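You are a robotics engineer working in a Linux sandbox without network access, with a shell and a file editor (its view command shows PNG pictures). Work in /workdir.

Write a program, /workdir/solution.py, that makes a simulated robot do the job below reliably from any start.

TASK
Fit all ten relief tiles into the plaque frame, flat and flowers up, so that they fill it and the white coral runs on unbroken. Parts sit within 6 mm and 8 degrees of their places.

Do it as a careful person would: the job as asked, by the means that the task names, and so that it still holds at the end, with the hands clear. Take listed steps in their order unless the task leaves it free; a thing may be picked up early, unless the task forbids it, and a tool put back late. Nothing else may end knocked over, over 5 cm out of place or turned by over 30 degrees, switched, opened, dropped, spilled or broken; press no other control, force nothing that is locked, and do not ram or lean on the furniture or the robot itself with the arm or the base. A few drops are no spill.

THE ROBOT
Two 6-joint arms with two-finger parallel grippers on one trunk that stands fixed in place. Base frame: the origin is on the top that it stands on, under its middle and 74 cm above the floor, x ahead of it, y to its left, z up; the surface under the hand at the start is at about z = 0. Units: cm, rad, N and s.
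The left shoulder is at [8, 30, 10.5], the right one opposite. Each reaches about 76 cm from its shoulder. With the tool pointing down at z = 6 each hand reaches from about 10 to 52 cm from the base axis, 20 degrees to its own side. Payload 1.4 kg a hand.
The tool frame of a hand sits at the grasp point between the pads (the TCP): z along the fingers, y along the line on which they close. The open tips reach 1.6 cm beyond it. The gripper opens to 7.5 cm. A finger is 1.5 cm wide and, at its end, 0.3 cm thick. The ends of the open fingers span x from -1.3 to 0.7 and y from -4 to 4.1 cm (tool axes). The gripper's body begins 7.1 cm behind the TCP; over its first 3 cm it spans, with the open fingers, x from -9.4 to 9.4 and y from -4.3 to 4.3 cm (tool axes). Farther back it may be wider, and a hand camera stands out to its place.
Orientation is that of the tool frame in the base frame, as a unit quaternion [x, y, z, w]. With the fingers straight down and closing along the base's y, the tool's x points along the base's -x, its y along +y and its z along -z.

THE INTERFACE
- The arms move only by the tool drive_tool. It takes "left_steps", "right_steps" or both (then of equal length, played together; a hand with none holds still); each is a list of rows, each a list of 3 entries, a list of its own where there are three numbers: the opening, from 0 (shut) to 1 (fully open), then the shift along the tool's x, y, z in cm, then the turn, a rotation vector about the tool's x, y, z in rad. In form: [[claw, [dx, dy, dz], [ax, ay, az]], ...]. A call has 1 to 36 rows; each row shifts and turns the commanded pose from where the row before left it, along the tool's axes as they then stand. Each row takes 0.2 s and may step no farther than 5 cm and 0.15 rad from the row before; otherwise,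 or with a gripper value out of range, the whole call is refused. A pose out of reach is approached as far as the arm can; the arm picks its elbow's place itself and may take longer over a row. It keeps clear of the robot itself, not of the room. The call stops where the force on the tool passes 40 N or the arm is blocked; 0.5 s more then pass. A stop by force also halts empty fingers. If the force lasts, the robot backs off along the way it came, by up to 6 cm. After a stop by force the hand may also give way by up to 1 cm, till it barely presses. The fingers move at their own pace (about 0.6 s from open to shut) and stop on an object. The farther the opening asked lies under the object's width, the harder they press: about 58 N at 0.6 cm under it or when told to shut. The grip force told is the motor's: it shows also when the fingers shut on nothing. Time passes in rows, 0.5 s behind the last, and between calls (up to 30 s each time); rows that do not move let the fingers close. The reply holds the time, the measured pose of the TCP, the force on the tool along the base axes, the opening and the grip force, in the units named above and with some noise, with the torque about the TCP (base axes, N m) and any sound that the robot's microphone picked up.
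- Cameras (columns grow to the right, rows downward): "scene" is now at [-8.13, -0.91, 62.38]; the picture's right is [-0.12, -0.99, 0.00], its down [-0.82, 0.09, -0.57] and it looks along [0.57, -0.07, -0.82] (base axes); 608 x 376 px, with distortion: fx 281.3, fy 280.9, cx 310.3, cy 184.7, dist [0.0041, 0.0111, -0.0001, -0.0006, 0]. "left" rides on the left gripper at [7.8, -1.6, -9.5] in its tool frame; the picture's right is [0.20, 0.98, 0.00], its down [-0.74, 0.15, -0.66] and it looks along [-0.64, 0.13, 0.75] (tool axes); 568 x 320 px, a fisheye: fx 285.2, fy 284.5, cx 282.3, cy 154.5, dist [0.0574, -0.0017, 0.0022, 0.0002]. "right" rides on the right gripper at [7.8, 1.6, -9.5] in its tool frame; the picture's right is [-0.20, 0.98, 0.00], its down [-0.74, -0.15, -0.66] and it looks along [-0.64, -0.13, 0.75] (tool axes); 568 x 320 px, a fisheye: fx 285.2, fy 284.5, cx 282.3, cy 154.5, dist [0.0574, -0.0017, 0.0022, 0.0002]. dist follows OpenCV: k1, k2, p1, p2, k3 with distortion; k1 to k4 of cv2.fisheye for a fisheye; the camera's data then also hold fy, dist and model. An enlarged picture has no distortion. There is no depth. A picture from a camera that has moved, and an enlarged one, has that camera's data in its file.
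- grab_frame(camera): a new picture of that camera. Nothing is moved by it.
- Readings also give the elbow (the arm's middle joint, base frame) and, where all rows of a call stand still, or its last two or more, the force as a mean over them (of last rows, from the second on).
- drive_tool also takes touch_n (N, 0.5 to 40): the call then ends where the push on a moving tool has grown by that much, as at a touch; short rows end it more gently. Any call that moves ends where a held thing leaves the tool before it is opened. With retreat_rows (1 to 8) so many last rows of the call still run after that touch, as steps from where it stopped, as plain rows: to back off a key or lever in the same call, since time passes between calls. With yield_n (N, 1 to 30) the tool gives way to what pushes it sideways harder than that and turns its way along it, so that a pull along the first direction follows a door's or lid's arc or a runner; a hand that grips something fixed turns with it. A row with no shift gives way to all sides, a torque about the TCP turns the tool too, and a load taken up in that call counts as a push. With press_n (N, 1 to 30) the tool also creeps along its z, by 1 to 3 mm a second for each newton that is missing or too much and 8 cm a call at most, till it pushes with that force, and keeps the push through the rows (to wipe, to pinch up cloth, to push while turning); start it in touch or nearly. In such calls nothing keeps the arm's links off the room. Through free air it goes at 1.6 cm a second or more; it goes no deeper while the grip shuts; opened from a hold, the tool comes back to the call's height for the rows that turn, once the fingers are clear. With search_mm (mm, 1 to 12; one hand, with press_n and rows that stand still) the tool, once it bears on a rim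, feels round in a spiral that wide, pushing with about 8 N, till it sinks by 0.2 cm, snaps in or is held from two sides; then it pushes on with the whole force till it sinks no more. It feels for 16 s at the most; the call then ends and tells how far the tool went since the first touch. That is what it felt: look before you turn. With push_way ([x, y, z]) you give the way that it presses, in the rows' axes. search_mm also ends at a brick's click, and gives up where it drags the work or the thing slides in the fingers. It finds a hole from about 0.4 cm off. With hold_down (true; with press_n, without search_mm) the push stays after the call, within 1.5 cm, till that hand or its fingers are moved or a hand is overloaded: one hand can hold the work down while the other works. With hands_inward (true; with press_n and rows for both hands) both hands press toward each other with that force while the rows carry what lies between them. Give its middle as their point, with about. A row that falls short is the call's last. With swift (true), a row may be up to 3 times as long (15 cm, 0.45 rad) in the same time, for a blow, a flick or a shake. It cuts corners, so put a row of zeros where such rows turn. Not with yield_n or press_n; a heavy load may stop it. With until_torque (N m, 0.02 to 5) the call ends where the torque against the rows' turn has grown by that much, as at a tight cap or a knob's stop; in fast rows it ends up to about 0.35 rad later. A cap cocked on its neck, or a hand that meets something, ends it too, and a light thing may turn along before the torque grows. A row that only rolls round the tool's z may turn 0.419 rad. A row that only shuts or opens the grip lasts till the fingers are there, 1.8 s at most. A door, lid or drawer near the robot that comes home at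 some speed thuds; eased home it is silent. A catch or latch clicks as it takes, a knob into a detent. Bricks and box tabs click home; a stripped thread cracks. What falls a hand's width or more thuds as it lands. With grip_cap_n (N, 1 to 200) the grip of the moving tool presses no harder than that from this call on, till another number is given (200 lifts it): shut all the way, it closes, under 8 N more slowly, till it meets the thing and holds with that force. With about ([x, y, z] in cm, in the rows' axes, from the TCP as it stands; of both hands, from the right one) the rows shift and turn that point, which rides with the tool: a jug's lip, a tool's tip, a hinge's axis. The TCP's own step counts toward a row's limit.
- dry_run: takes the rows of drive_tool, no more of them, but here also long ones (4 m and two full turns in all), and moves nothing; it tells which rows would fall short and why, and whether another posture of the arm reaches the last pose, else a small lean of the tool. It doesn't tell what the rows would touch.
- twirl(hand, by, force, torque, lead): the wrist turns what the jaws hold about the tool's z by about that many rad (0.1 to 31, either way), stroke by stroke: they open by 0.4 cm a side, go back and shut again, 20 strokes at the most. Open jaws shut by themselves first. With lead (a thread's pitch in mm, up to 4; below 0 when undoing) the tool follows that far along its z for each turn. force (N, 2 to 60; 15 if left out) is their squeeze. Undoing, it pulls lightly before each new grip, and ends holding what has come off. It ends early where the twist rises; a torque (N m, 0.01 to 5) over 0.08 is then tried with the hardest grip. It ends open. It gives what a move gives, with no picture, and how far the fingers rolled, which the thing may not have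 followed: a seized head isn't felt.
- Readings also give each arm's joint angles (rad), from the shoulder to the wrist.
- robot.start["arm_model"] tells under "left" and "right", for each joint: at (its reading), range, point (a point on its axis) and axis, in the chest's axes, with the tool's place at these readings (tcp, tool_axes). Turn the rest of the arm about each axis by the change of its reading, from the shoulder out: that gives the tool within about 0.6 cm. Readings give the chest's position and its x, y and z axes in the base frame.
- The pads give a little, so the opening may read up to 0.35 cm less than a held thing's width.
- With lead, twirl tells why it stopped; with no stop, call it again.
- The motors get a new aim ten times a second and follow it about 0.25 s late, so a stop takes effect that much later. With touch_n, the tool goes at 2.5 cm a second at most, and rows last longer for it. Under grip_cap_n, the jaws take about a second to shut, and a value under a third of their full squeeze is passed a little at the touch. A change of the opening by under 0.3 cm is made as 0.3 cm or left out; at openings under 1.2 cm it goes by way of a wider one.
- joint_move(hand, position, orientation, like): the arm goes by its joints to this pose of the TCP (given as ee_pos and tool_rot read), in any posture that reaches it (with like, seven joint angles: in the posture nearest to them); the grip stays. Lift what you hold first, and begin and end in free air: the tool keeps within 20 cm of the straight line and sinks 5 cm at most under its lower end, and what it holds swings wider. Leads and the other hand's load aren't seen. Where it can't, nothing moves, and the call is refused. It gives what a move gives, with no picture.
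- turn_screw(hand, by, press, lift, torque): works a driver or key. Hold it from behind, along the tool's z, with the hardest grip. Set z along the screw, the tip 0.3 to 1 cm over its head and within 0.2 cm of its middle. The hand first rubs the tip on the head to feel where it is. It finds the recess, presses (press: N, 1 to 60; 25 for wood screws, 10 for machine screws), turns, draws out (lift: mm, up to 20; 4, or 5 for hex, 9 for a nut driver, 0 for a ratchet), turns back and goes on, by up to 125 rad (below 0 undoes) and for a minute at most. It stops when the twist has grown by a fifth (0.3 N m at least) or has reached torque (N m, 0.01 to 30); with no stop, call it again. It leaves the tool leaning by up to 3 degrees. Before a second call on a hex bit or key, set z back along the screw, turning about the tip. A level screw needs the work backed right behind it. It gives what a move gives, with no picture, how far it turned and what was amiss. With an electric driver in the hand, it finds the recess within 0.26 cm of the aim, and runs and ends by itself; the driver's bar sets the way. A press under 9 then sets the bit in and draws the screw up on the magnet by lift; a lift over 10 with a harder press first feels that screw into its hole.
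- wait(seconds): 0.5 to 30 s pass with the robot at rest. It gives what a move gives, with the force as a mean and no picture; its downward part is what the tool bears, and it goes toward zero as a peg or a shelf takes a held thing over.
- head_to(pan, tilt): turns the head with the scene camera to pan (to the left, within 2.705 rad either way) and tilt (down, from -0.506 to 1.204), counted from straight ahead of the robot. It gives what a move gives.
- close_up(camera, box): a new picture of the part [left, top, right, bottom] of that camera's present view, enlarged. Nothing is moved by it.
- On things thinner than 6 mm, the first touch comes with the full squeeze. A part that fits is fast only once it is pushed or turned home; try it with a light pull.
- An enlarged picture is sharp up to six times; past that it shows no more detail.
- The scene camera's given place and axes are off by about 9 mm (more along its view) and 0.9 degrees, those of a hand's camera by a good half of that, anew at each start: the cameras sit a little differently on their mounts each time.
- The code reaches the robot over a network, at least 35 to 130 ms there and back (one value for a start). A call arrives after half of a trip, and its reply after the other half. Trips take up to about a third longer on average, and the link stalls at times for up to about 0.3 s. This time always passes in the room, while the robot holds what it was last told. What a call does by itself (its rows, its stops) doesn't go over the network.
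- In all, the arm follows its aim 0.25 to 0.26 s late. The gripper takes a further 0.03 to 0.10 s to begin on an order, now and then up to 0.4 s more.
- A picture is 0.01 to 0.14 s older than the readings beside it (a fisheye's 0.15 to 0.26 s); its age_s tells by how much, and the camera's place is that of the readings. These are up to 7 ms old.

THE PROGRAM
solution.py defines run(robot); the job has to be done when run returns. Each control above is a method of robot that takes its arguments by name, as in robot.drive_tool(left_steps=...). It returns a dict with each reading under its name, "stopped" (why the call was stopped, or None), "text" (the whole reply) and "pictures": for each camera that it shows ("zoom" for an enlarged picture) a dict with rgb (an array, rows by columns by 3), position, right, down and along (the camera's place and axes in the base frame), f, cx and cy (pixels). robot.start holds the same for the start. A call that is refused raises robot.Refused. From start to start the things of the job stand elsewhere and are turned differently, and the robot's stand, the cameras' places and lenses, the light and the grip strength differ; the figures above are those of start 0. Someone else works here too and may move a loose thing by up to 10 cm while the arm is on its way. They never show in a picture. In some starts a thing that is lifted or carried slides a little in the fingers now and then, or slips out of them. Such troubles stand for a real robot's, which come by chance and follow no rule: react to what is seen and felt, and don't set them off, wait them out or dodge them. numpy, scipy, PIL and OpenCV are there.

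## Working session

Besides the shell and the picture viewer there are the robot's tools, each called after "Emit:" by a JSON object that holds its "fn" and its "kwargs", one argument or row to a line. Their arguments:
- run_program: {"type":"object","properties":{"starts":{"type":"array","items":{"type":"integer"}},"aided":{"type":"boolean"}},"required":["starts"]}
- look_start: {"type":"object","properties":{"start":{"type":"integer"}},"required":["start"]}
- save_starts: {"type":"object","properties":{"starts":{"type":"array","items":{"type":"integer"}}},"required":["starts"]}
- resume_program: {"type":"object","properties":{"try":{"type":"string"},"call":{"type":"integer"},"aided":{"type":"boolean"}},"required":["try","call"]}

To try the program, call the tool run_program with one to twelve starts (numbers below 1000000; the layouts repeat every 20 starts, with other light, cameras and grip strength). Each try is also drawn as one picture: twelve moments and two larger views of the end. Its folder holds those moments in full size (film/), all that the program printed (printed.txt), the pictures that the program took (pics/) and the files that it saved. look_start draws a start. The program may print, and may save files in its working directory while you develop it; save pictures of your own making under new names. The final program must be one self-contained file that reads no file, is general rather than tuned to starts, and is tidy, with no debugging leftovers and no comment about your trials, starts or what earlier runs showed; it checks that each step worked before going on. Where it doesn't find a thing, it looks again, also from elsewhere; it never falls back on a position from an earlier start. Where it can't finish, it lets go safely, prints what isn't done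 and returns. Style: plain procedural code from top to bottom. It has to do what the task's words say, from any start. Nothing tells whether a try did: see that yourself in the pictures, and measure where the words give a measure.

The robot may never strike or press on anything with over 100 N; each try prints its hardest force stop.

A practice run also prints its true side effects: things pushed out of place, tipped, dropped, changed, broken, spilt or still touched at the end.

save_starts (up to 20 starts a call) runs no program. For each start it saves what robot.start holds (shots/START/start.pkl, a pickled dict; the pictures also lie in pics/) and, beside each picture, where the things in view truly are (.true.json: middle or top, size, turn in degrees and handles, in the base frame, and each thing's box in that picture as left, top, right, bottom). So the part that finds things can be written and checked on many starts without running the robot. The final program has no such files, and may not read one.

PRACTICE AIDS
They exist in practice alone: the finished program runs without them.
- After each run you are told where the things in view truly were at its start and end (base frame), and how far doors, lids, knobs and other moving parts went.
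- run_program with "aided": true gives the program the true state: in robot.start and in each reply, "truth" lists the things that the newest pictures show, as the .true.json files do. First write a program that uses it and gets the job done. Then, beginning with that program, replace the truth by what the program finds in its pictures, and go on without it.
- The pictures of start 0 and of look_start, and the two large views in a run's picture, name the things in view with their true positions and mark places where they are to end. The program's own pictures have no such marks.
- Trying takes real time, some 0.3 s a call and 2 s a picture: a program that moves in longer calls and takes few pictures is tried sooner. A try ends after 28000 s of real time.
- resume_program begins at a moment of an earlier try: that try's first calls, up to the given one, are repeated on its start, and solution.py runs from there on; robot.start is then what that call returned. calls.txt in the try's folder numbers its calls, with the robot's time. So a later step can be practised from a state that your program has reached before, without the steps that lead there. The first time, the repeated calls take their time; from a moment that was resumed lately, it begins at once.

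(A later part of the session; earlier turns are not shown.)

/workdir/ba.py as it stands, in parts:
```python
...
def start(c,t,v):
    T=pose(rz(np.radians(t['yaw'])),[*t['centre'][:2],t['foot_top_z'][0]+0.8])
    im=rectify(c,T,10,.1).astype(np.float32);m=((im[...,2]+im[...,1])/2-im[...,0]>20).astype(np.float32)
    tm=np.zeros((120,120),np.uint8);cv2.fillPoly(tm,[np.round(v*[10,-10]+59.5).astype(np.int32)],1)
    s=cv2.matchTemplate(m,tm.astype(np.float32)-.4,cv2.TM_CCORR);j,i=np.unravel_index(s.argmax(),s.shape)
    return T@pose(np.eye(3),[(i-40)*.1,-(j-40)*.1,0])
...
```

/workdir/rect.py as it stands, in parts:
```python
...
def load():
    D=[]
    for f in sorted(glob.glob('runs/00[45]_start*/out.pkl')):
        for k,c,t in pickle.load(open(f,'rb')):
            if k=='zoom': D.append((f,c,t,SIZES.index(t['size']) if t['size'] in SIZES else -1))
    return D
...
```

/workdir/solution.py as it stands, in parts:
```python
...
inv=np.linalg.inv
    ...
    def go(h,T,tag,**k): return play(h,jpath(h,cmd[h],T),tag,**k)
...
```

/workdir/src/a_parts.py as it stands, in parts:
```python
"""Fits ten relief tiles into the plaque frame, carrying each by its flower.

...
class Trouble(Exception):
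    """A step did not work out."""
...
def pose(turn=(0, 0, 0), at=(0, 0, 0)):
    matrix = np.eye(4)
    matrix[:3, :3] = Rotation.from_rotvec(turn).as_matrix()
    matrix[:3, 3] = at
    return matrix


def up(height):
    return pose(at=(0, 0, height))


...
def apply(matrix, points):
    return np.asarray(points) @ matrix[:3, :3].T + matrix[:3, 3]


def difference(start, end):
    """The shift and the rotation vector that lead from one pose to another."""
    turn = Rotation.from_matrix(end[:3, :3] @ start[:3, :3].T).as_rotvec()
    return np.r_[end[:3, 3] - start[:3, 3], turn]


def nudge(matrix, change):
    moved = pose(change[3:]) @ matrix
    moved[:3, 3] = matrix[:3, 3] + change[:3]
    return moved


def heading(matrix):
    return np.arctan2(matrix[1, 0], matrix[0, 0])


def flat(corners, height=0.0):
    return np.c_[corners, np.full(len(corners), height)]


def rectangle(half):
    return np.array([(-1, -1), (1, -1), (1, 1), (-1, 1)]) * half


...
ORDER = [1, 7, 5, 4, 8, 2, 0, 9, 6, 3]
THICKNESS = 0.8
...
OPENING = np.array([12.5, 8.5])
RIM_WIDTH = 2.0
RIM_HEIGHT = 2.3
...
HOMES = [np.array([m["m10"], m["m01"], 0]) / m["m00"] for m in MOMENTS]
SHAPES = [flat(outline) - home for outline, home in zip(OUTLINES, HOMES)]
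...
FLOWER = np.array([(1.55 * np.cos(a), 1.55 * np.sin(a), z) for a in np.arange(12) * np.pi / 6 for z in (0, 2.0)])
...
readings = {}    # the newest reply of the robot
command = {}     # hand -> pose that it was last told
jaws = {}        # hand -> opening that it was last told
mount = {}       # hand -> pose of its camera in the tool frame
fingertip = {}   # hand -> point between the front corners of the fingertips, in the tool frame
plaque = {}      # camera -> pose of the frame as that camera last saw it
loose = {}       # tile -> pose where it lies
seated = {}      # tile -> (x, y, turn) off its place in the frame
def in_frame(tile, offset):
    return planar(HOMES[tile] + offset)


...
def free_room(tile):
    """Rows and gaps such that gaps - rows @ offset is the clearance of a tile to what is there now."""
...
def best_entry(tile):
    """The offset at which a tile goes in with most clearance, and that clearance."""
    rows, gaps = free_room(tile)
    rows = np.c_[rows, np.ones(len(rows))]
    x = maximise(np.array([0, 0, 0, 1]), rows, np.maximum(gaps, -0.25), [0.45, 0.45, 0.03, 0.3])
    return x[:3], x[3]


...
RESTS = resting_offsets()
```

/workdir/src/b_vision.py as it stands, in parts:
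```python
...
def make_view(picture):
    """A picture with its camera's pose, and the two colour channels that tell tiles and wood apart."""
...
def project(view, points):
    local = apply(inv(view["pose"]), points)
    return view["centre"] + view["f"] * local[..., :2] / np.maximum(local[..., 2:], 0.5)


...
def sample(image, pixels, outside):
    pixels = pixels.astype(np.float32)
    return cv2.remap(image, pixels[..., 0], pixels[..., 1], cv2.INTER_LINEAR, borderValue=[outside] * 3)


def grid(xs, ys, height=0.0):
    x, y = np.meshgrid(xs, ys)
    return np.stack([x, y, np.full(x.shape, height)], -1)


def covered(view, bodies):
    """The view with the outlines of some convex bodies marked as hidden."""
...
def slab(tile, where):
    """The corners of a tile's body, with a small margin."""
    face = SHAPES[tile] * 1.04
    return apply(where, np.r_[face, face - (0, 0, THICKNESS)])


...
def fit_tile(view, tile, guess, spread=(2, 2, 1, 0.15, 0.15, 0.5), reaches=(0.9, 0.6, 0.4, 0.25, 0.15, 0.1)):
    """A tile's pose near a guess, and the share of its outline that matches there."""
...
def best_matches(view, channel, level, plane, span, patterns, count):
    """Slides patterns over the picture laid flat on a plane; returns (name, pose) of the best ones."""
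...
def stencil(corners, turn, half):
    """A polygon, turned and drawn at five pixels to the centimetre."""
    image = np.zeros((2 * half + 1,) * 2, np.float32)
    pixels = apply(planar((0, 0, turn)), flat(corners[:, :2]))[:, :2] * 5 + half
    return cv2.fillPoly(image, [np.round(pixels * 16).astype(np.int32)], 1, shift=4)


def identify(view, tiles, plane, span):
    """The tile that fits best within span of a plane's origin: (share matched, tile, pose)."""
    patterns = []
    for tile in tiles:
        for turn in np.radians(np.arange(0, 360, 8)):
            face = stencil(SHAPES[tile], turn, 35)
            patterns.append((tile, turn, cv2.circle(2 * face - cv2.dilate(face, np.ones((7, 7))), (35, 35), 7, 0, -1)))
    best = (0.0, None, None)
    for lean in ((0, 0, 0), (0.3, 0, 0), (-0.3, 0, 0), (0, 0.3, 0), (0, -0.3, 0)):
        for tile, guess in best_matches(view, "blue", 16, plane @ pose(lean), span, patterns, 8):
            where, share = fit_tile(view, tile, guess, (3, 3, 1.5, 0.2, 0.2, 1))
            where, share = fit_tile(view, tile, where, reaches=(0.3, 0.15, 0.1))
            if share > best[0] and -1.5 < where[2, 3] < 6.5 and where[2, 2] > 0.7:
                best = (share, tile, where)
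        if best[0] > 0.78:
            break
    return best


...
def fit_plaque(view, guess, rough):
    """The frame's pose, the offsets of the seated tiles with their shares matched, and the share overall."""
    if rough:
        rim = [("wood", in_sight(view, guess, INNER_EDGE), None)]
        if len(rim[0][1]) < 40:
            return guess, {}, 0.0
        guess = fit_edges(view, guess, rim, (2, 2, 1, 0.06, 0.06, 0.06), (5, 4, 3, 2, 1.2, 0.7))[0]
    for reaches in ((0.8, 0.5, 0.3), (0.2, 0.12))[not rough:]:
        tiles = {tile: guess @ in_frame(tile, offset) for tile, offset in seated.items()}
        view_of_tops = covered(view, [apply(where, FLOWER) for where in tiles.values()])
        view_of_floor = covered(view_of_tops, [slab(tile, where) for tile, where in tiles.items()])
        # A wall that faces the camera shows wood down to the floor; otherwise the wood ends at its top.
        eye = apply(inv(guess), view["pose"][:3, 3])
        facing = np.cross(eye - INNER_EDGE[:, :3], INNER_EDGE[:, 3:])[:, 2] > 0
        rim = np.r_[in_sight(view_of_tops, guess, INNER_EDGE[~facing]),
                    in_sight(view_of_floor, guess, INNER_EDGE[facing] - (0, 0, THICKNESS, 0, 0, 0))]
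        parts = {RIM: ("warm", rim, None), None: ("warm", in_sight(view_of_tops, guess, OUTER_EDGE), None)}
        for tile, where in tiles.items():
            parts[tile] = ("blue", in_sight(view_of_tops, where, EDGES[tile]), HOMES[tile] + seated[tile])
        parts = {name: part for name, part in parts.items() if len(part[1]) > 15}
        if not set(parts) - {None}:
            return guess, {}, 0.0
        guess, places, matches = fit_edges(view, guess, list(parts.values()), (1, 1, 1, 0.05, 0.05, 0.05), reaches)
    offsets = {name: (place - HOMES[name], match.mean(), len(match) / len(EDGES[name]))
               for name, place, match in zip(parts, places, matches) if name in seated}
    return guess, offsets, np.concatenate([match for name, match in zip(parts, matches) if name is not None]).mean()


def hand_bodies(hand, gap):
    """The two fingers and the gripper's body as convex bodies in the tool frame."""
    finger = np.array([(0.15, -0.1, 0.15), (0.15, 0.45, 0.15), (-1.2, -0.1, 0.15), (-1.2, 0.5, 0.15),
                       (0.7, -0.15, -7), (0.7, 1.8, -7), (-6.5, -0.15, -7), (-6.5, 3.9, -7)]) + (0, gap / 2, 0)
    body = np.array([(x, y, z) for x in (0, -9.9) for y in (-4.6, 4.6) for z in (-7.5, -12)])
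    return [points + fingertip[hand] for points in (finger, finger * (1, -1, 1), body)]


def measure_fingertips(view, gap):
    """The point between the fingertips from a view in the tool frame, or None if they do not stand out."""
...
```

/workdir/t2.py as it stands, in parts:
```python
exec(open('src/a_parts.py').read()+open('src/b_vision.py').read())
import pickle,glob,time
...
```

View /workdir/pics/a.png

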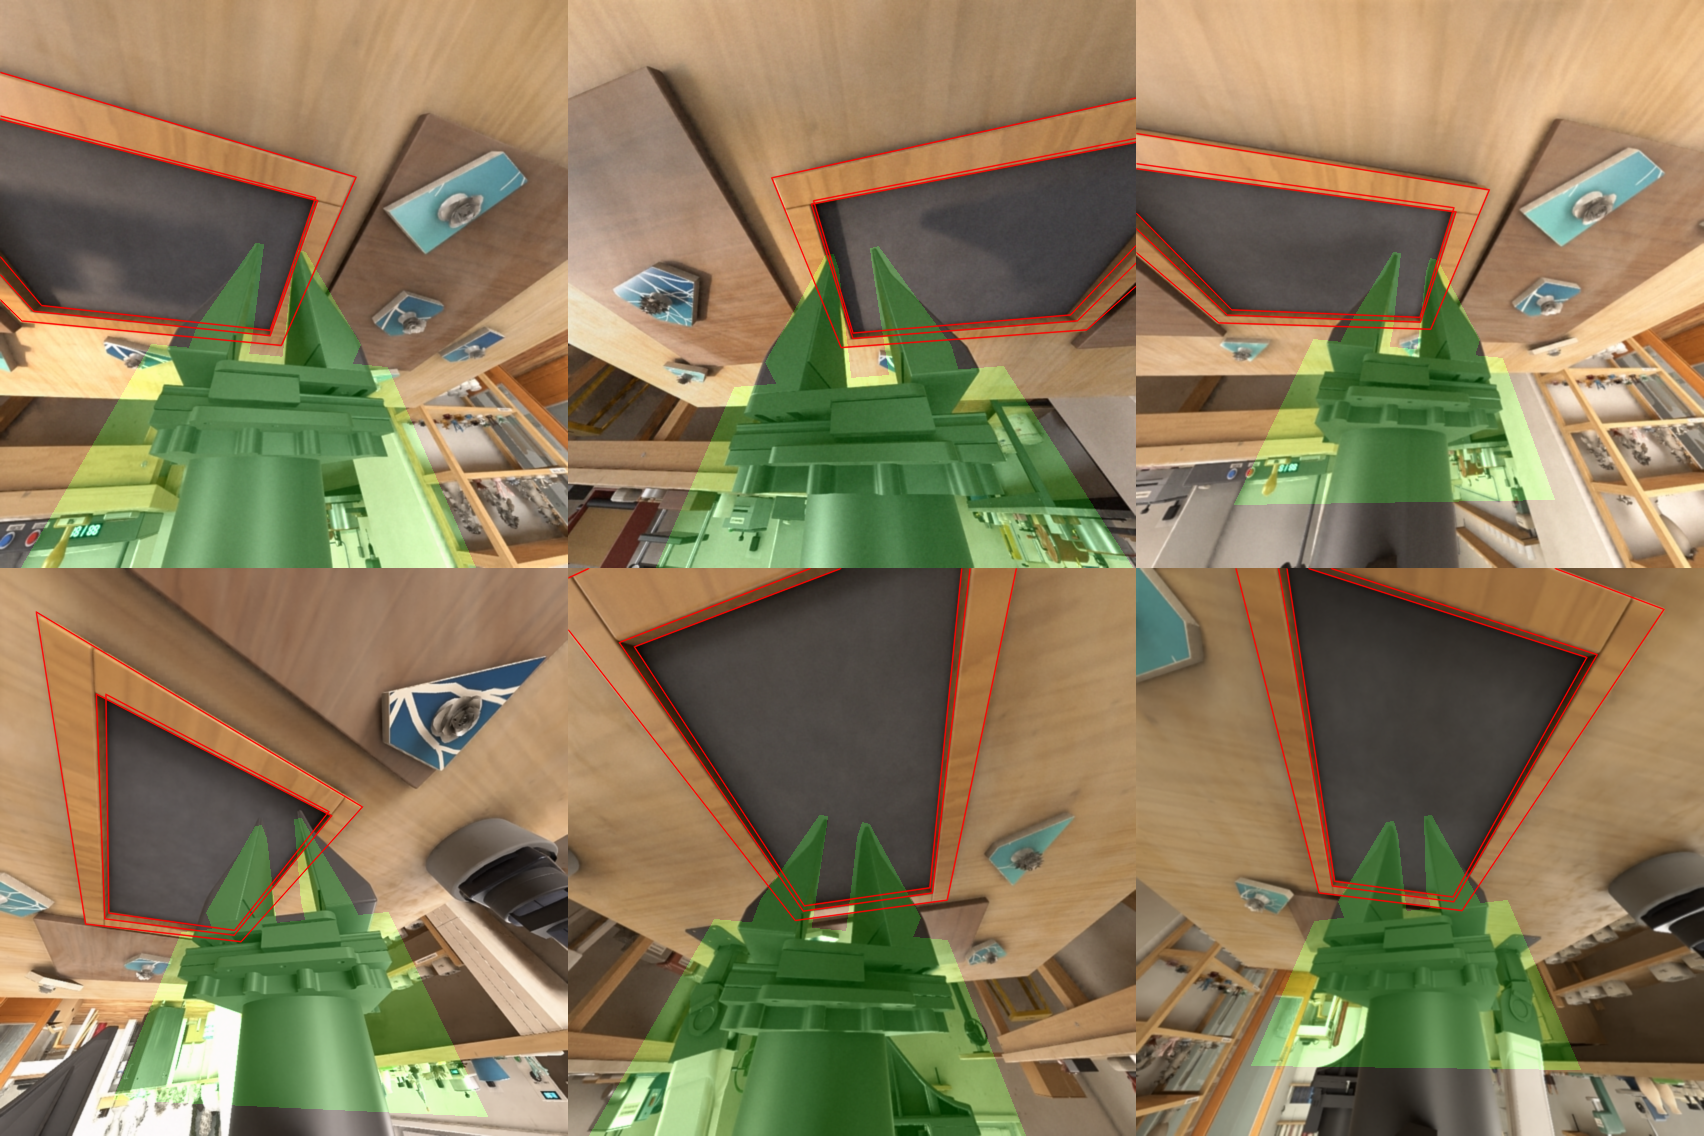

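```bash
cd /workdir && python3 - <<'E'
s=open('src/b_vision.py').read()
s=s.replace("(0.7, 1.8, -7)","(0.7, 2.3, -7)")
s=s.replace("((0.8, 0.5, 0.3), (0.2, 0.12))[not rough:]","((0.9, 0.9, 0.6), (0.5, 0.3), (0.2, 0.12))[not rough:]")
s=s.replace('''def identify(view, tiles, plane, span):
    """The tile that fits best within span of a plane's origin: (share matched, tile, pose)."""
''','''def identify(view, tiles, plane, span, others=()):
    """The tile that fits best within span of a plane's origin: (share matched, tile, pose)."""
''').replace('best_matches(view, "blue", 16, plane @ pose(lean), span, patterns, 8)','best_matches(covered(view, others), "blue", 16, plane @ pose(lean), span, patterns, 8)')
s=s.replace('''def hand_bodies''','''def follow_plaque(view, camera):
    """Finds the frame in a view, starting where it was last seen; returns how well each seated tile matches."""
    random = np.random.default_rng(0)
    seeds = [plaque.get(camera, plaque["scene"])] * 2
    seeds += [nudge(plaque["scene"], random.normal(0, (1.5, 1.5, 0.8, 0.04, 0.04, 0.03))) for _ in range(30)]
    best = (None, {}, 0.0)
    for i, seed in enumerate(seeds):
        best = max(best, fit_plaque(view, seed, i > 0), key=lambda result: result[2])
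        if best[2] > 0.8 - 0.005 * i:
            break
    where, tiles, share = best
    if share < 0.45 or where[2, 2] < 0.97:
        raise Trouble("the frame is not where it was expected")
    plaque[camera] = where
    for tile, (offset, match, visible) in tiles.items():
        if match > 0.55 and visible > 0.5:
            seated[tile] = offset
    return {tile: match for tile, (_, match, _) in tiles.items()}


def even_ground(view):
    """Points of the work surface and how far each is from any edge, thing or change of colour."""
    points = grid(np.arange(2, 60, 0.5), np.arange(-55, 55, 0.5), 0.5)
    pixels = project(view, points)
    shade = np.log(cv2.GaussianBlur(sample(view["rgb"], pixels, 0), (0, 0), 0.8) + 10)
    contrast = cv2.morphologyEx(shade, cv2.MORPH_GRADIENT, np.ones((3, 3))).max(2)
    even = (contrast < 0.13) & (sample(view["warm"], pixels, 0) > 18)
    even &= (abs(apply(inv(plaque["scene"]), points)[..., :2]) > OPENING + RIM_WIDTH).any(-1)
    return points, 0.5 * cv2.distanceTransform(np.pad(even, 1).astype(np.uint8), cv2.DIST_L2, 5)[1:-1, 1:-1]


def hand_bodies''')
open('src/b_vision.py','w').write(s)
E
cat > src/c_arm.py <<'E'


# ---------------------------------------------------------------- the arms

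SIDE = {"left": 1, "right": -1}
DOWN = pose((0, np.pi, 0))
WRIST_TO_TCP = np.array([4.4, 0, 16.63])
UPPER_ARM, FOREARM = 26.4, np.hypot(24.5, 6)
RELEASED, OPEN = 0.5, 0.62


def tool_pose(hand, joints):
    yaw, shoulder, elbow, pitch, swing, roll = joints
    return (pose((0, 0, yaw), (6, 30 * SIDE[hand], 10.5)) @ pose((0, shoulder, 0), (2, 0, 0))
            @ pose((0, elbow - np.pi / 2, 0), (0, 0, UPPER_ARM)) @ pose((0, pitch - np.pi / 2, 0), (24.5, 0, 6))
            @ pose((swing, 0, 0), (0, 0, -7.4)) @ pose((0, 0, roll)) @ DOWN @ pose(at=WRIST_TO_TCP))


def joint_angles(hand, tools):
    """The six joint angles for one or many tool poses, and how much reach is left."""
    axes = tools[..., :3, :3]
    wrist = tools[..., :3, 3] - axes @ WRIST_TO_TCP - (6, 30 * SIDE[hand], 10.5)
    yaw = np.arctan2(wrist[..., 1], wrist[..., 0])
    cos, sin = np.cos(yaw)[..., None], np.sin(yaw)[..., None]
    outward, sideways = cos * axes[..., 0, :] + sin * axes[..., 1, :], cos * axes[..., 1, :] - sin * axes[..., 0, :]
    lean = np.arctan2(-outward[..., 2], -axes[..., 2, 2])
    out, high = np.hypot(wrist[..., 0], wrist[..., 1]) - 2 + 7.4 * np.sin(lean), wrist[..., 2] + 7.4 * np.cos(lean)
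    bend = np.arccos(np.clip((out ** 2 + high ** 2 - UPPER_ARM ** 2 - FOREARM ** 2) / (2 * UPPER_ARM * FOREARM), -1, 1))
    shoulder = np.arctan2(out, high) - np.arctan2(FOREARM * np.sin(bend), UPPER_ARM + FOREARM * np.cos(bend))
    elbow = bend + np.arctan2(6, 24.5)
    joints = (yaw, shoulder, elbow, lean + np.pi - shoulder - elbow,
              np.arcsin(np.clip(sideways[..., 2], -1, 1)), np.arctan2(-sideways[..., 0], sideways[..., 1]))
    return np.stack(joints, -1), UPPER_ARM + FOREARM - np.hypot(out, high)


def strain(hand, tools, ground):
    """Near 0 for easy tool poses; 1 and more at a joint's end, near the robot itself or near the ground."""
    joints, reach = joint_angles(hand, tools)
    neck, lens, corner, other_corner = (tools[..., :3, :] @ point for point in (
        (-4.4, 0, -9, 1), (7.8, -1.6 * SIDE[hand], -9.5, 1), (-9.4, 4.3, -7.1, 1), (-9.4, -4.3, -7.1, 1)))
    base = (6, 30 * SIDE[hand])
    margins = np.array([
        (reach - 0.4) / 0.9, (3.05 - joints[..., 2]) / 0.08, (1.53 - abs(joints[..., 3])) / 0.06,
        (2.05 - abs(joints[..., 5])) / 0.09, norm(neck[..., :2] - base, axis=-1) - 14,
        norm(lens[..., :2] - base, axis=-1) - 8, norm(tools[..., :2, 3], axis=-1) - 13,
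        norm(lens[..., :2], axis=-1) - 7, norm(corner[..., :2], axis=-1) - 6, norm(other_corner[..., :2], axis=-1) - 6,
        (np.minimum(lens[..., 2] - 2.3, np.minimum(corner[..., 2], other_corner[..., 2])) - ground - 2.4) / 0.6])
    return np.where(margins > 0, np.exp(-abs(margins)), 1 - 3 * margins).sum(0)


def raised(hand, tool, height):
    """The tool pose that much higher, leaning outward and drawn in as far as the arm needs."""
    yaw = joint_angles(hand, tool)[0][0]
    cos, sin = np.cos(yaw), np.sin(yaw)
    ways = np.array([(lean, back) for lean in np.arange(0, 0.41, 0.05) for back in (-3, 0, 2, 4, 7)])
    options = np.array([nudge(tool, np.array([-back * cos, -back * sin, height, lean * sin, -lean * cos, 0]))
                        for lean, back in ways])
    return options[np.argmin(strain(hand, options, tool[2, 3] - 2) + 2.5 * ways[:, 0] + 0.1 * abs(ways[:, 1]))]


def measured(hand):
    return pose(Rotation.from_quat(readings[hand + "_tool_rot"]).as_rotvec(), readings[hand + "_ee_pos"])


def drive(robot, hand, path, **options):
    """Leads the tool through the poses; returns why it was stopped, or None."""
    for first in range(0, len(path), 36):
        rows = []
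        for target in path[first:first + 36]:
            step = difference(np.eye(4), inv(command[hand]) @ target)
            rows.append([jaws[hand], step[:3].tolist(), step[3:].tolist()])
            command[hand] = target
        readings.update(robot.drive_tool(**{hand + "_steps": rows}, **options))
        if readings["stopped"] or norm(difference(command[hand], measured(hand)) * (1, 1, 1, 20, 20, 20)) > 1.8:
            command[hand] = measured(hand)
            return readings["stopped"] or "the arm fell short"
    return None


def eased(length):
    """Shares of a way that start and end gently, for a way that is so many full steps long."""
    count = int(1.6 * length) + 1
    return (1 - np.cos(np.pi * np.arange(1, count + 1) / count)) / 2


def line(start, end, step=1.5):
    change = difference(start, end)
    return [nudge(start, share * change) for share in eased(max(norm(change[:3]) / step, norm(change[3:]) / 0.1))]


def arc(hand, start, end):
    """A way between two poses by the joints, on which the tool's height changes evenly."""
    a, b = joint_angles(hand, start)[0], joint_angles(hand, end)[0]
    length = 1
    while True:
        path = [start]
        for share in eased(length):
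            path.append(tool_pose(hand, a + share * (b - a)))
            path[-1][2, 3] = start[2, 3] + share * (end[2, 3] - start[2, 3])
        if length > 60 or all(norm(step[:3]) < 4.5 and norm(step[3:]) < 0.14 for step in map(difference, path, path[1:])):
            return [p for before, after in zip(path, path[1:] + [end]) for p in line(before, after, 7.3)[-2:]] \
                if length > 60 else path[1:]
        length += 1


def move(robot, hand, path, **options):
    reason = drive(robot, hand, path + path[-1:], **options)
    if reason:
        raise Trouble(reason)


def aimed(hand, tool, goal):
    """The command that takes the tool from where it is to a goal, allowing for how it trails."""
    limit = np.array([0.25, 0.25, 0.15, 0.012, 0.012, 0.012])
    return nudge(goal, 0.7 * np.clip(difference(tool, command[hand]), -limit, limit))


def set_jaws(robot, hand, opening):
    jaws[hand] = opening
    drive(robot, hand, [command[hand]] * (7 if opening == 0 else 3), grip_cap_n=28)


def holds_flower(hand):
    return jaws[hand] == 0 and 2.1 < readings[hand + "_finger_gap"] < 3.4


def park(robot, hand):
    """Swings the arm out behind the shoulder, where it hides nothing and is in nothing's way."""
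    goal = tool_pose(hand, (2.3 * SIDE[hand], 0.55, 1.15, 1.25, 0, 0))
    if norm(difference(command[hand], goal)) > 2:
        drive(robot, hand, arc(hand, command[hand], goal))


def enlarge(robot, camera, box):
    return make_view(robot.close_up(camera=camera, box=[int(side) for side in box])["pictures"]["zoom"])


def look(robot, hand):
    """The hand camera's whole view with the gripper blanked out, and the tool's pose at that moment."""
    height, width = robot.start["pictures"][hand]["rgb"].shape[:2]
    view = enlarge(robot, hand, (0, 0, width, height))
    mount.setdefault(hand, inv(measured(hand)) @ view["pose"])
    tool = view["pose"] @ inv(mount[hand])
    return covered(view, [apply(tool, body) for body in hand_bodies(hand, readings[hand + "_finger_gap"])]), tool


def calibrate(robot, hand):
    """Finds where the hand's camera sees the fingertips, against several backgrounds."""
    command[hand], jaws[hand], fingertip[hand] = measured(hand), 1.0, np.array([0.5, 0, 1.7])
    look(robot, hand)
    height, width = robot.start["pictures"][hand]["rgb"].shape[:2]
    points = []
    for yaw, roll in ((0.9, 0), (1.2, 0.6), (1.5, -0.6), (1.8, 0), (0.6, 0.8), (0.3, -0.5)):
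        goal = tool_pose(hand, (yaw * SIDE[hand], 0.3, 1.4, 1.35, 0, roll))
        drive(robot, hand, arc(hand, command[hand], goal) + [goal] * 2)
        view = enlarge(robot, hand, ((width - height) / 2, 0, (width + height) / 2, height))
        view["pose"] = inv(measured(hand)) @ view["pose"]
        point = measure_fingertips(view, readings[hand + "_finger_gap"])
        if point is not None:
            points.append(point)
        if len(points) == 3:
            break
    if points:
        fingertip[hand] = np.median(points, 0)
    jaws[hand] = OPEN
E
cat > src/d_plan.py <<'E'


# ---------------------------------------------------------------- choosing a grasp

HOLDS = np.array([(turn, lean) for turn in np.radians(np.arange(0, 360, 10)) for lean in np.arange(-0.36, 0.73, 0.09)])
CLEAR_OF_FLOWER = 3.0


def grasps(hand):
    """Tool poses about a tile that pinch its flower with the fingertips just above the face."""
    pad = fingertip[hand] + (-0.8, 0, -0.6)
    return np.array([pose((0, 0, turn), (0, 0, 0.3 + 0.6 * np.cos(lean) + max(0.8 * np.sin(lean), -0.25 * np.sin(lean))))
                     @ pose((0, -lean, 0)) @ DOWN @ pose(at=-pad) for turn, lean in HOLDS])


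def grasp_costs(hand, where, options):
    """How hard each grasp is on a tile that lies there, and on the way up from it."""
    tools = where[..., None, :, :] @ options
    ground = where[..., 2, 3, None]
    return np.maximum(strain(hand, tools, ground), strain(hand, up(CLEAR_OF_FLOWER) @ tools, ground))


def seating_costs(hand, tile, options):
    """How hard it is to seat the tile with each grasp, and how little of the frame is then in view."""
    frame = plaque.get(hand, plaque["scene"])
    where = frame @ in_frame(tile, 0)
    sides = np.linspace(flat(rectangle(OPENING)), np.roll(flat(rectangle(OPENING)), 1, 0), 12)
    corners = np.concatenate([apply(frame, sides), np.ones((12, 4, 1))], -1)
    local = np.einsum("gij,psj->gpsi", inv(where @ options @ mount[hand]), corners)
    across, down = (local[..., i] / np.maximum(local[..., 2], 0.1) for i in (0, 1))
    seen = (np.maximum(abs(across), abs(down)) < 1.55) & (abs(across) > 0.3 + 0.9 * down) & (down < 0.45)
    third_side = np.sort(seen.sum(1), 1)[:, 1]
    return 2.5 * grasp_costs(hand, where, options) + (abs(HOLDS[:, 1]) / 0.3) ** 3 + 0.5 * np.exp(-third_side / 2)


def choose(tile, hands, spots, near=None):
    """The easiest way on for a tile: (cost, hand, grasp, pose to set it down at or None for its place).

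    With spots (x, y, free radius) it may be set down there first, for another grasp or the other hand.
    """
    options = {hand: grasps(hand) for hand in SIDE}
    seating = {hand: seating_costs(hand, tile, options[hand]) for hand in SIDE}
    stops = np.array([pose((0, 0, turn), (x, y, 1.3)) for x, y, _ in spots for turn in np.arange(12) * np.pi / 6])
    if len(spots):
        onward = np.full(len(stops), np.inf)
        for hand in SIDE:
            best = np.argsort(seating[hand])[:60]
            onward = np.minimum(onward, (1.5 * grasp_costs(hand, stops, options[hand][best]) + seating[hand][best]).min(1))
        onward += 1 + np.repeat([np.exp((5.5 - radius) / 1.2) for _, _, radius in spots], 12)
    plans = []
    for hand in hands:
        picking = grasp_costs(hand, loose[tile], options[hand]) + 0.4 * HOLDS[:, 1] ** 2
        if near is not None:
            picking += 0.5 * norm((loose[tile] @ options[hand] - near)[:, :3, :3], axis=(1, 2))
        best = np.argmin(picking + seating[hand])
        plans.append((picking[best] + seating[hand][best], hand, options[hand][best], None))
        if len(spots):
            best = np.argsort(picking)[:25]
            costs = picking[best] + 1.5 * grasp_costs(hand, stops, options[hand][best]) + onward[:, None]
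            stop, grasp = np.unravel_index(np.argmin(costs), costs.shape)
            plans.append((costs[stop, grasp], hand, options[hand][best[grasp]], stops[stop]))
    return min(plans, key=lambda plan: plan[0])
E
cat > src/e_task.py <<'E'


# ---------------------------------------------------------------- looking over the table

def scene_view(robot, pan):
    for hand in SIDE:
        park(robot, hand)
    robot.head_to(pan=pan, tilt=0.9)
    robot.wait(seconds=0.5)
    return make_view(robot.grab_frame(camera="scene")["pictures"]["scene"])


def zoom_on(robot, wide, points):
    """An enlarged scene picture around some points."""
    pixels = project(wide, points)
    size = np.array(wide["warm"].shape[::-1])
    half = size / 2 * np.clip(max(np.ptp(pixels, axis=0) / size) * 1.1, 0.14, 1)
    middle = np.clip((pixels.min(0) + pixels.max(0)) / 2, half, size - half)
    return enlarge(robot, "scene", np.r_[middle - half, middle + half])


def inspect_frame(robot, wide):
    """Finds the frame with the scene camera and strikes off the seated tiles that it does not see there."""
    patterns = [(None, turn, 2 * stencil(rectangle(OPENING + 1.6), turn, 90) - 3 * stencil(rectangle(OPENING), turn, 90)
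                 + stencil(rectangle(OPENING - 3), turn, 90) - stencil(rectangle(OPENING + 1.6), turn, 90))
                for turn in np.radians(np.arange(-180, 0, 5))]
    for _, guess in best_matches(wide, "warm", 30, pose(at=(35, 0, RIM_HEIGHT)), 28, patterns, 3):
        plaque["scene"] = guess
        try:
            matches = follow_plaque(zoom_on(robot, wide, apply(guess, flat(rectangle(OPENING + 4)))), "scene")
        except Trouble:
            continue
        for tile in [tile for tile in seated if matches.get(tile, 0) < 0.4]:
            loose[tile] = plaque["scene"] @ in_frame(tile, seated.pop(tile))
        return
    del plaque["scene"]


def survey(robot):
    """Finds the frame and the tiles that lie about; returns the places of blue things that it is unsure of."""
    shares, unsure = {}, []
    for pan in (0, 0.7, -0.7):
        wide = scene_view(robot, pan)
        if pan == 0 or "scene" not in plaque:
            inspect_frame(robot, wide)
        if len(seated) == len(ORDER):
            break
        points = grid(np.arange(0, 72, 0.5), np.arange(-72, 72, 0.5), 1.3)
        pixels = project(wide, points)
        inside = [slab(tile, plaque["scene"] @ in_frame(tile, seated[tile])) for tile in seated if "scene" in plaque]
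        blue = (sample(wide["blue"], pixels, 0) > 14) & (sample(covered(wide, inside)["hidden"], pixels, 1) == 0)
        count, labels = cv2.connectedComponents(cv2.dilate(blue.astype(np.uint8), np.ones((3, 3))))
        for label in range(1, count):
            patch = points[blue & (labels == label)]
            middle = patch.mean(0)
            known = [loose[tile][:2, 3] for tile in shares if shares[tile] > 0.7]
            if len(patch) < 12 or any(norm(middle[:2] - place) < 5 for place in known):
                continue
            view = zoom_on(robot, wide, np.r_[patch, [middle - (7, 7, 0), middle + (7, 7, 0)]])
            share, tile, where = identify(view, [t for t in ORDER if t not in seated], pose(at=middle), 6, inside)
            if share > max(shares.get(tile, 0), 0.5):
                shares[tile], loose[tile] = share, where
            if share < 0.7:
                unsure.append(middle)
    known = [loose[tile][:2, 3] for tile in shares if shares[tile] > 0.7]
    return [place for place in unsure if all(norm(place[:2] - other) > 5 for other in known)]


def free_spots(robot):
    """Even patches of the work surface on which a tile can be set down: (x, y, free radius)."""
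    points, radius = even_ground(scene_view(robot, 0))
    spots = []
    while radius.max() > 3.5 and len(spots) < 150:
        best = np.unravel_index(radius.argmax(), radius.shape)
        spots.append((*points[best][:2], radius[best]))
        radius[norm(points - points[best], axis=-1) < 3.2] = 0
    return spots


# ---------------------------------------------------------------- handling a tile

def sight_tile(robot, hand, tile):
    """Finds the tile with the hand camera, also if it has been moved; returns the tool's pose."""
    view, tool = look(robot, hand)
    where, share = fit_tile(view, tile, loose[tile])
    if share < 0.7:
        others = []
        if seated and norm(loose[tile][:2, 3] - plaque["scene"][:2, 3]) < 17:
            follow_plaque(view, hand)
            others = [slab(other, plaque[hand] @ in_frame(other, offset)) for other, offset in seated.items()]
        found = identify(view, [tile], pose(at=loose[tile][:3, 3]), 14, others)
        if found[0] > share:
            share, _, where = found
    if share < 0.55:
        del loose[tile]
        raise Trouble("the tile is not where it was seen")
    loose[tile] = where
    return tool


def sight_held(robot, hand, tile, grip):
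    """Finds the held tile in a new picture; returns the view without it, the tool's pose and the tile's."""
    if not holds_flower(hand):
        raise Trouble("the tile has left the fingers")
    view, tool = look(robot, hand)
    where, share = fit_tile(view, tile, tool @ grip, (0.5, 0.5, 0.5, 0.1, 0.1, 0.1), (0.35, 0.25, 0.15, 0.1))
    random = np.random.default_rng(0)
    for attempt in range(40):
        if share > 0.7 - 0.005 * attempt:
            break
        guess = nudge(tool @ grip, random.normal(0, (0.3, 0.3, 0.3, 0.12, 0.12, 0.15)) * min(attempt / 8, 1.5))
        where, share = max((where, share), fit_tile(view, tile, guess), key=lambda result: result[1])
    if share < 0.35:
        raise Trouble("the held tile cannot be made out")
    return covered(view, [slab(tile, where), apply(where, FLOWER)]), tool, where


def pick_up(robot, hand, tile, grasp):
    """Takes the tile by its flower and lifts it; returns its pose in the tool frame."""
    tool = measured(hand)
    for height, tolerance in ((CLEAR_OF_FLOWER, 0.35), (0, 0.2)):
        for _ in range(3):
            move(robot, hand, line(command[hand], aimed(hand, tool, loose[tile] @ up(height) @ grasp)))
            before = loose[tile]
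            tool = sight_tile(robot, hand, tile)
            if norm(loose[tile][:3, 3] - before[:3, 3]) > 2.5:
                raise Trouble("the tile has been moved")
            miss = difference(tool, loose[tile] @ up(height) @ grasp)
            if norm(miss * (1, 1, 1, 4, 4, 4)) < tolerance * 1.3:
                break
    set_jaws(robot, hand, 0)
    if not holds_flower(hand):
        raise Trouble("the fingers missed the flower")
    lifted = up(2) @ command[hand]
    move(robot, hand, line(command[hand], lifted, 0.8) + line(lifted, raised(hand, command[hand], 6.3)))
    _, tool, where = sight_held(robot, hand, tile, inv(grasp))
    return inv(tool) @ where


def back_off(robot, hand):
    """Opens the fingers a little and rises clear of the flower."""
    set_jaws(robot, hand, RELEASED)
    move(robot, hand, line(command[hand], up(CLEAR_OF_FLOWER) @ command[hand]))


def set_down(robot, hand, tile, grip, spot):
    """Lays the held tile on a free spot."""
    goal = spot @ inv(grip)
    move(robot, hand, arc(hand, command[hand], raised(hand, goal, 6.5)))
    _, tool, where = sight_held(robot, hand, tile, grip)
    goal = spot @ inv(where) @ tool
    move(robot, hand, line(command[hand], up(3.5) @ goal))
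    drive(robot, hand, line(command[hand], up(-3.5) @ goal, 0.5), touch_n=4)
    loose[tile] = measured(hand) @ inv(tool) @ where
    back_off(robot, hand)
    sight_tile(robot, hand, tile)


def lie_in_frame(hand, tile, where):
    """A tile's offset from its place, and the heights of its corners above the rim."""
    local = inv(plaque[hand]) @ where
    return np.r_[local[:2, 3], heading(local)] - HOMES[tile], apply(local, SHAPES[tile])[:, 2]


def seat(robot, hand, tile, grip):
    """Brings the held tile over its place, eases it in, slides it up to its neighbours and lets go."""
    frame = plaque.get(hand, up(1) @ plaque["scene"])
    move(robot, hand, arc(hand, command[hand], raised(hand, frame @ in_frame(tile, 0) @ inv(grip), 5)))
    hover, pushes, slides = THICKNESS + 0.3, 0, 0
    for _ in range(40):
        view, tool, where = sight_held(robot, hand, tile, grip)
        grip = inv(tool) @ where
        follow_plaque(view, hand)
        offset, heights = lie_in_frame(hand, tile, where)
        target, clearance = best_entry(tile)
        rows, gaps = free_room(tile)
        astray = norm((offset - target) * (1, 1, 4))
        wiggle = 0
        if heights.max() < THICKNESS - 0.3:
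            if slides == 3 or heights.mean() < 0.15 and norm((offset - RESTS[tile]) * (1, 1, 4)) < 0.08:
                break
            target, height, slides = RESTS[tile], 0.05, slides + 1
        elif astray > 0.8 or heights.min() > 3.5:
            height = 2.7
        elif heights.min() < hover + 0.4 and (astray < 0.17 or min(gaps - rows @ offset) > 0.05) and pushes % 4 < 3:
            height, wiggle, pushes = min(heights.mean(), hover) - 0.6, 0.1 + 0.07 * (pushes % 4), pushes + 1
        else:
            height, pushes = hover, pushes + (pushes % 4 == 3)
        goal = aimed(hand, tool, plaque[hand] @ in_frame(tile, target) @ up(height) @ inv(grip))
        if strain(hand, goal, plaque[hand][2, 3]) > 2:
            raise Trouble("the place is out of reach with this grasp")
        level = goal.copy()
        level[2, 3] = max(goal[2, 3], command[hand][2, 3])
        path = line(command[hand], level)
        if wiggle:
            path += [nudge(goal, np.array([wiggle * np.cos(1.3 * i), wiggle * np.sin(1.3 * i), 0, 0, 0, 0])
                           + max(1 - i / 4, 0) * difference(goal, level)) for i in range(1, 9)]
        move(robot, hand, path + line(path[-1], goal))
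    else:
        raise Trouble("the tile does not go in")
    loose[tile] = where
    back_off(robot, hand)
    view, _ = look(robot, hand)
    follow_plaque(covered(view, [apply(where, FLOWER)]), hand)
    loose[tile], share = fit_tile(view, tile, plaque[hand] @ in_frame(tile, offset), reaches=(0.4, 0.25, 0.15, 0.1))
    offset, heights = lie_in_frame(hand, tile, loose[tile])
    if share < 0.4 or heights.max() > 0.45 or norm(offset[:2]) > 0.5:
        raise Trouble("the tile does not lie flat in its place")
    seated[tile] = offset
    del loose[tile]


def rise(robot, hand):
    if command[hand][2, 3] < 9.5:
        drive(robot, hand, line(command[hand], raised(hand, command[hand], 10.5 - command[hand][2, 3])))


def let_go(robot, hand):
    """After trouble: lowers what the hand still holds till it rests, opens and rises."""
    if holds_flower(hand):
        drive(robot, hand, line(command[hand], up(-11) @ command[hand], 0.5), touch_n=4)
    if jaws[hand] == 0:
        set_jaws(robot, hand, RELEASED)
    rise(robot, hand)


def advance(robot, tile):
    """Takes a tile to its place, or to a spot from which it can be taken there."""
    spots = []
    if choose(tile, SIDE, spots)[0] > 1.6:
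        spots = free_spots(robot)
    _, hand, grasp, spot = choose(tile, SIDE, spots)
    park(robot, "left" if hand == "right" else "right")
    jaws[hand] = OPEN
    for _ in range(3):
        before = loose[tile] @ grasp
        move(robot, hand, arc(hand, command[hand], raised(hand, before, 7.5)))
        sight_tile(robot, hand, tile)
        cost, _, grasp, spot = choose(tile, [hand], spots, before)
        if norm(difference(before, loose[tile] @ grasp) * (1, 1, 0, 10, 10, 10)) < 5:
            break
    if cost > (6 if spots else 2.5):
        raise Trouble("the tile lies otherwise than it seemed")
    grip = pick_up(robot, hand, tile, grasp)
    del loose[tile]
    if spot is None:
        seat(robot, hand, tile, grip)
    else:
        set_down(robot, hand, tile, grip, spot)
    rise(robot, hand)


def run(robot):
    for known in (readings, command, jaws, mount, fingertip, plaque, loose, seated):
        known.clear()
    readings.update(robot.wait(seconds=0.5))
    for hand in SIDE:
        calibrate(robot, hand)
    places = survey(robot)
    for _ in range(30):
        left = [tile for tile in ORDER if tile not in seated]
        if not left:
            break
        tile = left[0]
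        if tile not in loose and not places:
            places = survey(robot)
        if tile not in loose:
            if not places:
                break
            loose[tile] = pose(at=places.pop())
        try:
            advance(robot, tile)
        except Trouble as trouble:
            print(f"Tile {tile}: {trouble}.")
            for hand in SIDE:
                let_go(robot, hand)
    survey(robot)
    print("Not in place:", [tile for tile in ORDER if tile not in seated])
E
cat > src/z_debug.py <<'E'


# DEBUG HARNESS
import pickle as _pk, traceback as _tb, sys as _sys
np.set_printoptions(precision=2,suppress=True,linewidth=200)
_log=open('log.txt','w');_n=[0];_keep=[];_calls=[0];_lastview=[None];_truth=[None]
def say(*a): print('%6.1f c%d'%(readings.get('t',0),_calls[0]),*a,file=_log,flush=True)
def _d(T): return np.r_[T[:3,3],np.degrees(np.arccos(np.clip(T[2,2],-1,1))),np.degrees(heading(T))]
def _wrap(name,after=None,before=None):
    f=globals()[name]
    def g(*a,**k):
        if before: before(*a,**k)
        r=f(*a,**k)
        if after: after(r,*a,**k)
        return r
    globals()[name]=g
_pics={}
def _mv(r,p):
    _n[0]+=1;r['id']=_n[0];_lastview[0]=r
    _keep.append(dict(id=_n[0],pic={k:v for k,v in p.items() if k!='rgb'},jpg=cv2.imencode('.png',p['rgb'])[1] if SAVE_PNG else cv2.imencode('.jpg',p['rgb'],[1,95,cv2.IMWRITE_JPEG_SAMPLING_FACTOR,cv2.IMWRITE_JPEG_SAMPLING_FACTOR_444])[1],draw=[],
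      state=_pk.dumps(dict(readings={k:v for k,v in readings.items() if k not in('pictures','text')},command=command,jaws=jaws,mount=mount,fingertip=fingertip,plaque=plaque,loose=loose,seated=seated))))
SAVE_PNG=False
def _draw(view,pts): _keep[view['id']-1]['draw'].append(project(view,pts))
_wrap('make_view',_mv)
_wrap('calibrate',lambda r,ro,h:say('tip',h,fingertip[h]))
_wrap('measure_fingertips',lambda r,v,g:say('  tips',v['id'],r))
_wrap('identify',lambda r,v,t,p,*a:(say('  identify p%d'%v['id'],p[:2,3],'%.2f'%r[0],r[1],None if r[2] is None else _d(r[2])),r[2] is None or _draw(v,apply(r[2],SHAPES[r[1]]))))
_wrap('survey',lambda r,ro:say('survey',sorted(loose),sorted(seated),r,_d(plaque['scene']) if 'scene' in plaque else None))
def _ch(r,t,hs,sp,near=None):
    g=r[2];say('choose',t,list(hs),len(sp),'cost %.2f'%r[0],r[1],'lean %.0f'%np.degrees(np.arcsin(-g[2,0])),'q',joint_angles(r[1],loose[t]@g)[0],None if r[3] is None else _d(r[3]),'tile',_d(loose[t]))
_wrap('choose',_ch)
_fits=[]
_wrap('fit_tile',lambda r,v,*a,**k:_fits.append((v['id'],r[1])))
def _fs(): i=_fits[-1][0];s=[b for a,b in _fits if a==i];return 'p%d share %.2f/%d'%(i,max(s),len(s))
_wrap('sight_tile',lambda r,ro,h,t:(say('  sight',t,_fs(),_d(loose[t]),'in tips',(inv(r)@loose[t])[:3,3]-fingertip[h],'F',readings[h+'_ft_force']),_draw(_lastview[0],apply(loose[t],SHAPES[t]))))
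_wrap('sight_held',lambda r,ro,h,t,g:(say('  held',t,_fs(),'moved',difference(g,inv(r[1])@r[2])*[1,1,1,57,57,57],'gap',readings[h+'_finger_gap'],readings[h+'_grip_force'],'F',readings[h+'_ft_force']),_draw(r[0],apply(r[2],SHAPES[t]))))
_pf=[]
_wrap('fit_plaque',lambda r,v,*a:_pf.append((v['id'],r[2])))
def _fp(r,v,c):
    s=[b for a,b in _pf if a==v['id']];say('  plaque p%d'%v['id'],c,'%.2f/%d'%(max(s),len(s)),plaque[c][:3,3],np.degrees(difference(pose((0,0,-np.pi/2)),plaque[c])[3:]),' '.join('%d:%.2f'%x for x in r.items()))
    for z in (0,-.8): _draw(v,apply(plaque[c],flat(rectangle(OPENING),z)))
    for t,o in seated.items(): _draw(v,apply(plaque[c]@in_frame(t,o),SHAPES[t]))
_wrap('follow_plaque',_fp)
def _lf(r,h,t,w):
    e,c=best_entry(t);A,b=free_room(t)
    say('    lie',t,'off',r[0]*[1,1,57],'z %.2f..%.2f'%(r[1].min(),r[1].max()),'entry',e*[1,1,57],'clear %.2f of %.2f'%(min(b-A@r[0]),c))
_wrap('lie_in_frame',_lf)
_wrap('seat',lambda r,ro,h,t,g:say('SEATED',t,' '.join('%d:%s'%(k,(o-RESTS[k])*[1,1,57]) for k,o in seated.items())),lambda ro,h,t,g:say('seat',t,h,joint_angles(h,plaque.get(h,plaque['scene'])@in_frame(t,0)@inv(g))[0]))
_wrap('set_down',lambda r,*a:say('SETDOWN'))
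_wrap('drive',lambda r,ro,h,p,**k:r and say('  STOP',h,r,difference(p[-1],measured(h)),joint_angles(h,p[-1]),readings['text'].split('\n')[-1][:200]))
_print=print
def print(*a,**k):
    _print(*a,**k)
    if 'file' not in k: say('PRINT',*a)
class _R:
    def __init__(s,r): s.r=r;s.start=r.start;s.Refused=r.Refused
    def __getattr__(s,n):
        f=getattr(s.r,n)
        def g(**k):
            r=f(**k);_calls[0]+=1
            for l in r['text'].split('\n'):
                if 'sound' in l or 'heard' in l or 'microphone' in l: say('  SOUND',l)
            return r
        return g
_run=run
def run(robot):
    try: _run(_R(robot))
    except Exception: say(_tb.format_exc());raise
    finally: _pk.dump(_keep,open('keep.pkl','wb'))
E
cat > build.sh <<'E'
#!/bin/sh
cd /workdir
cat src/a_parts.py src/b_vision.py src/c_arm.py src/d_plan.py src/e_task.py > main.py
if [ "$1" = final ]; then cp main.py solution.py; else cat main.py src/z_debug.py > solution.py; fi
python3 -c "import main"
E
chmod +x build.sh; ./build.sh
cat > t3.py <<'E'
from main import *
import main,json,time,pickle
np.set_printoptions(precision=2,suppress=True,linewidth=200)
for h in SIDE:
    fingertip[h]=np.array([.5,0,1.7]);s=SIDE[h]
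    mount[h]=pose({'left':(-0.599,-0.488,1.3045),'right':(-0.515,-0.632,1.691)}[h],(7.8,-1.6*s,-9.5))
print(tool_pose('left',(2.3,.55,1.15,1.25,0,0)),tool_pose('left',(.9,.3,1.4,1.35,0,0))[:3,3])
for s in range(20):
    th=pickle.load(open(f'shots/{s}/start.pkl','rb'))
    th=json.load(open(f'shots/{s}/pics/000_scene.true.json'))['things']
    from rect import SIZES
    F=[t for t in th if t['name']=='plaque frame'][0]['centre'];plaque['scene']=pose((0,0,-np.pi/2),(*F[:2],2.3));o=[]
    for t in th:
        if t['size'] in SIZES:
            k=SIZES.index(t['size']);loose[k]=pose((0,0,np.radians(t['yaw'])),(*t['centre'][:2],1.3));c,h,g,_=choose(k,SIDE,[])
            o.append('%d:%.1f%s%.0f'%(k,c,h[0],np.degrees(np.arcsin(-g[2,0]))))
    print(s,F[:2],' '.join(o))
E
python3 t3.py
```

```text
[[  0.65  -0.75  -0.13 -21.4 ]
 [ -0.73  -0.67   0.14  60.67]
 [ -0.19   0.    -0.98  11.37]
 [  0.     0.     0.     1.  ]] [26.32 55.6  14.18]
0 [35.0, -4.0] 0:0.5l-5 1:0.1l5 2:0.1l-5 3:1.7l-15 4:8.9r-21 5:0.0r0 6:0.0r0 7:0.2r5 8:1.1r15 9:1.5r-15
1 [35.0, 6.0] 0:0.0l0 1:0.0l0 2:0.0l0 3:0.1l5 4:0.4l-5 5:0.3r-5 6:0.1r0 7:2.1r-15 8:20.1r-15 9:0.2r-5
2 [30.0, 16.0] 0:0.0l0 1:0.1l0 2:0.0l0 3:0.8l-10 4:0.1l5 5:0.1l0 6:0.4r-5 7:0.9l-10 8:3.9l26 9:0.9r15
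3 [35.0, 6.0] 0:0.0l0 1:0.0l0 2:0.0l0 3:0.1l5 4:0.4l0 5:0.3r-5 6:0.2r-5 7:2.1r-15 8:1.5r-10 9:0.3r5
4 [30.0, 11.0] 0:0.0l0 1:0.2l-5 2:0.0l0 3:0.1l0 4:0.1l0 5:0.1l0 6:0.8r-10 7:3.8r-21 8:1.4r-15 9:0.9r15
5 [35.0, 16.0] 0:0.0l0 1:0.0l0 2:0.0l0 3:4.4l-21 4:0.4l-5 5:0.1l0 6:1.1r-10 7:3.0l-21 8:7.6r31 9:2.1r21
6 [35.0, 16.0] 0:0.0l0 1:0.0l0 2:0.0l0 3:2.0l-15 4:0.8l-10 5:0.1l0 6:0.9r-10 7:2.6l-21 8:6.9r31 9:1.7r-15
7 [35.0, -4.0] 0:0.2l-5 1:0.1l5 2:0.1l-5 3:1.8l-10 4:2.4l-5 5:0.1r0 6:0.1r0 7:0.2r5 8:0.6r-10 9:1.5r-15
8 [35.0, 6.0] 0:0.0l0 1:0.0l0 2:0.0l0 3:0.2l0 4:1.2l-10 5:0.8r10 6:0.2r5 7:2.1r-15 8:6.7r31 9:0.9r15
9 [30.0, 11.0] 0:0.0l0 1:0.1l0 2:0.0l0 3:0.1l0 4:0.1l-5 5:0.1l0 6:0.1r0 7:3.8r-21 8:1.4r-15 9:0.2r-5
10 [35.0, -4.0] 0:0.3l-5 1:0.1l5 2:0.1l-5 3:2.0l15 4:0.9l15 5:1.4r-15 6:0.0r0 7:0.2r5 8:1.0r15 9:0.4r-5
11 [35.0, 11.0] 0:0.0l0 1:0.0l0 2:0.0l0 3:0.1l5 4:0.4l-5 5:0.1l0 6:2.1r-15 7:6.4r31 8:3.8r-21 9:0.5r-10
12 [35.0, 11.0] 0:0.0l0 1:0.0l0 2:0.0l0 3:1.3l15 4:0.5l-5 5:0.1l0 6:0.3r-5 7:6.4r31 8:5.2r26 9:0.6r-10
13 [35.0, 6.0] 0:0.0l0 1:0.1l0 2:0.0l0 3:0.4l-5 4:0.9l-5 5:0.3r-5 6:0.3r-5 7:2.1r-15 8:5.4l-15 9:0.8r10
14 [35.0, 6.0] 0:0.0l0 1:0.0l0 2:0.0l0 3:0.1l5 4:1.1l-10 5:0.3r-5 6:0.1r5 7:2.1r-15 8:1.8r15 9:0.2r-5
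15 [35.0, 6.0] 0:0.0l0 1:0.0l0 2:0.0l0 3:0.1l5 4:0.8l-10 5:0.3r-5 6:0.5r-5 7:2.1r-15 8:8.2l-21 9:0.5r-5
16 [35.0, -4.0] 0:0.2l-5 1:0.1l5 2:0.1l-5 3:1.8l-10 4:2.9r21 5:0.1r0 6:0.0r0 7:0.2r5 8:0.3r-5 9:0.2r0
17 [35.0, -4.0] 0:0.4l-5 1:0.1l5 2:0.1l-5 3:2.0l21 4:1.2l-10 5:0.1r0 6:0.0r0 7:0.2r5 8:6.6r-21 9:0.8r-5
18 [35.0, 6.0] 0:0.0l0 1:0.0l0 2:0.0l0 3:1.4l-10 4:6.2l-21 5:0.3r-5 6:0.1r5 7:2.1r-15 8:1.9r15 9:1.1r15
19 [35.0, 6.0] 0:0.0l0 1:0.0l0 2:0.0l0 3:0.2l5 4:0.2l-5 5:0.3r-5 6:0.2r5 7:2.1r-15 8:2.1r21 9:0.3r10
```

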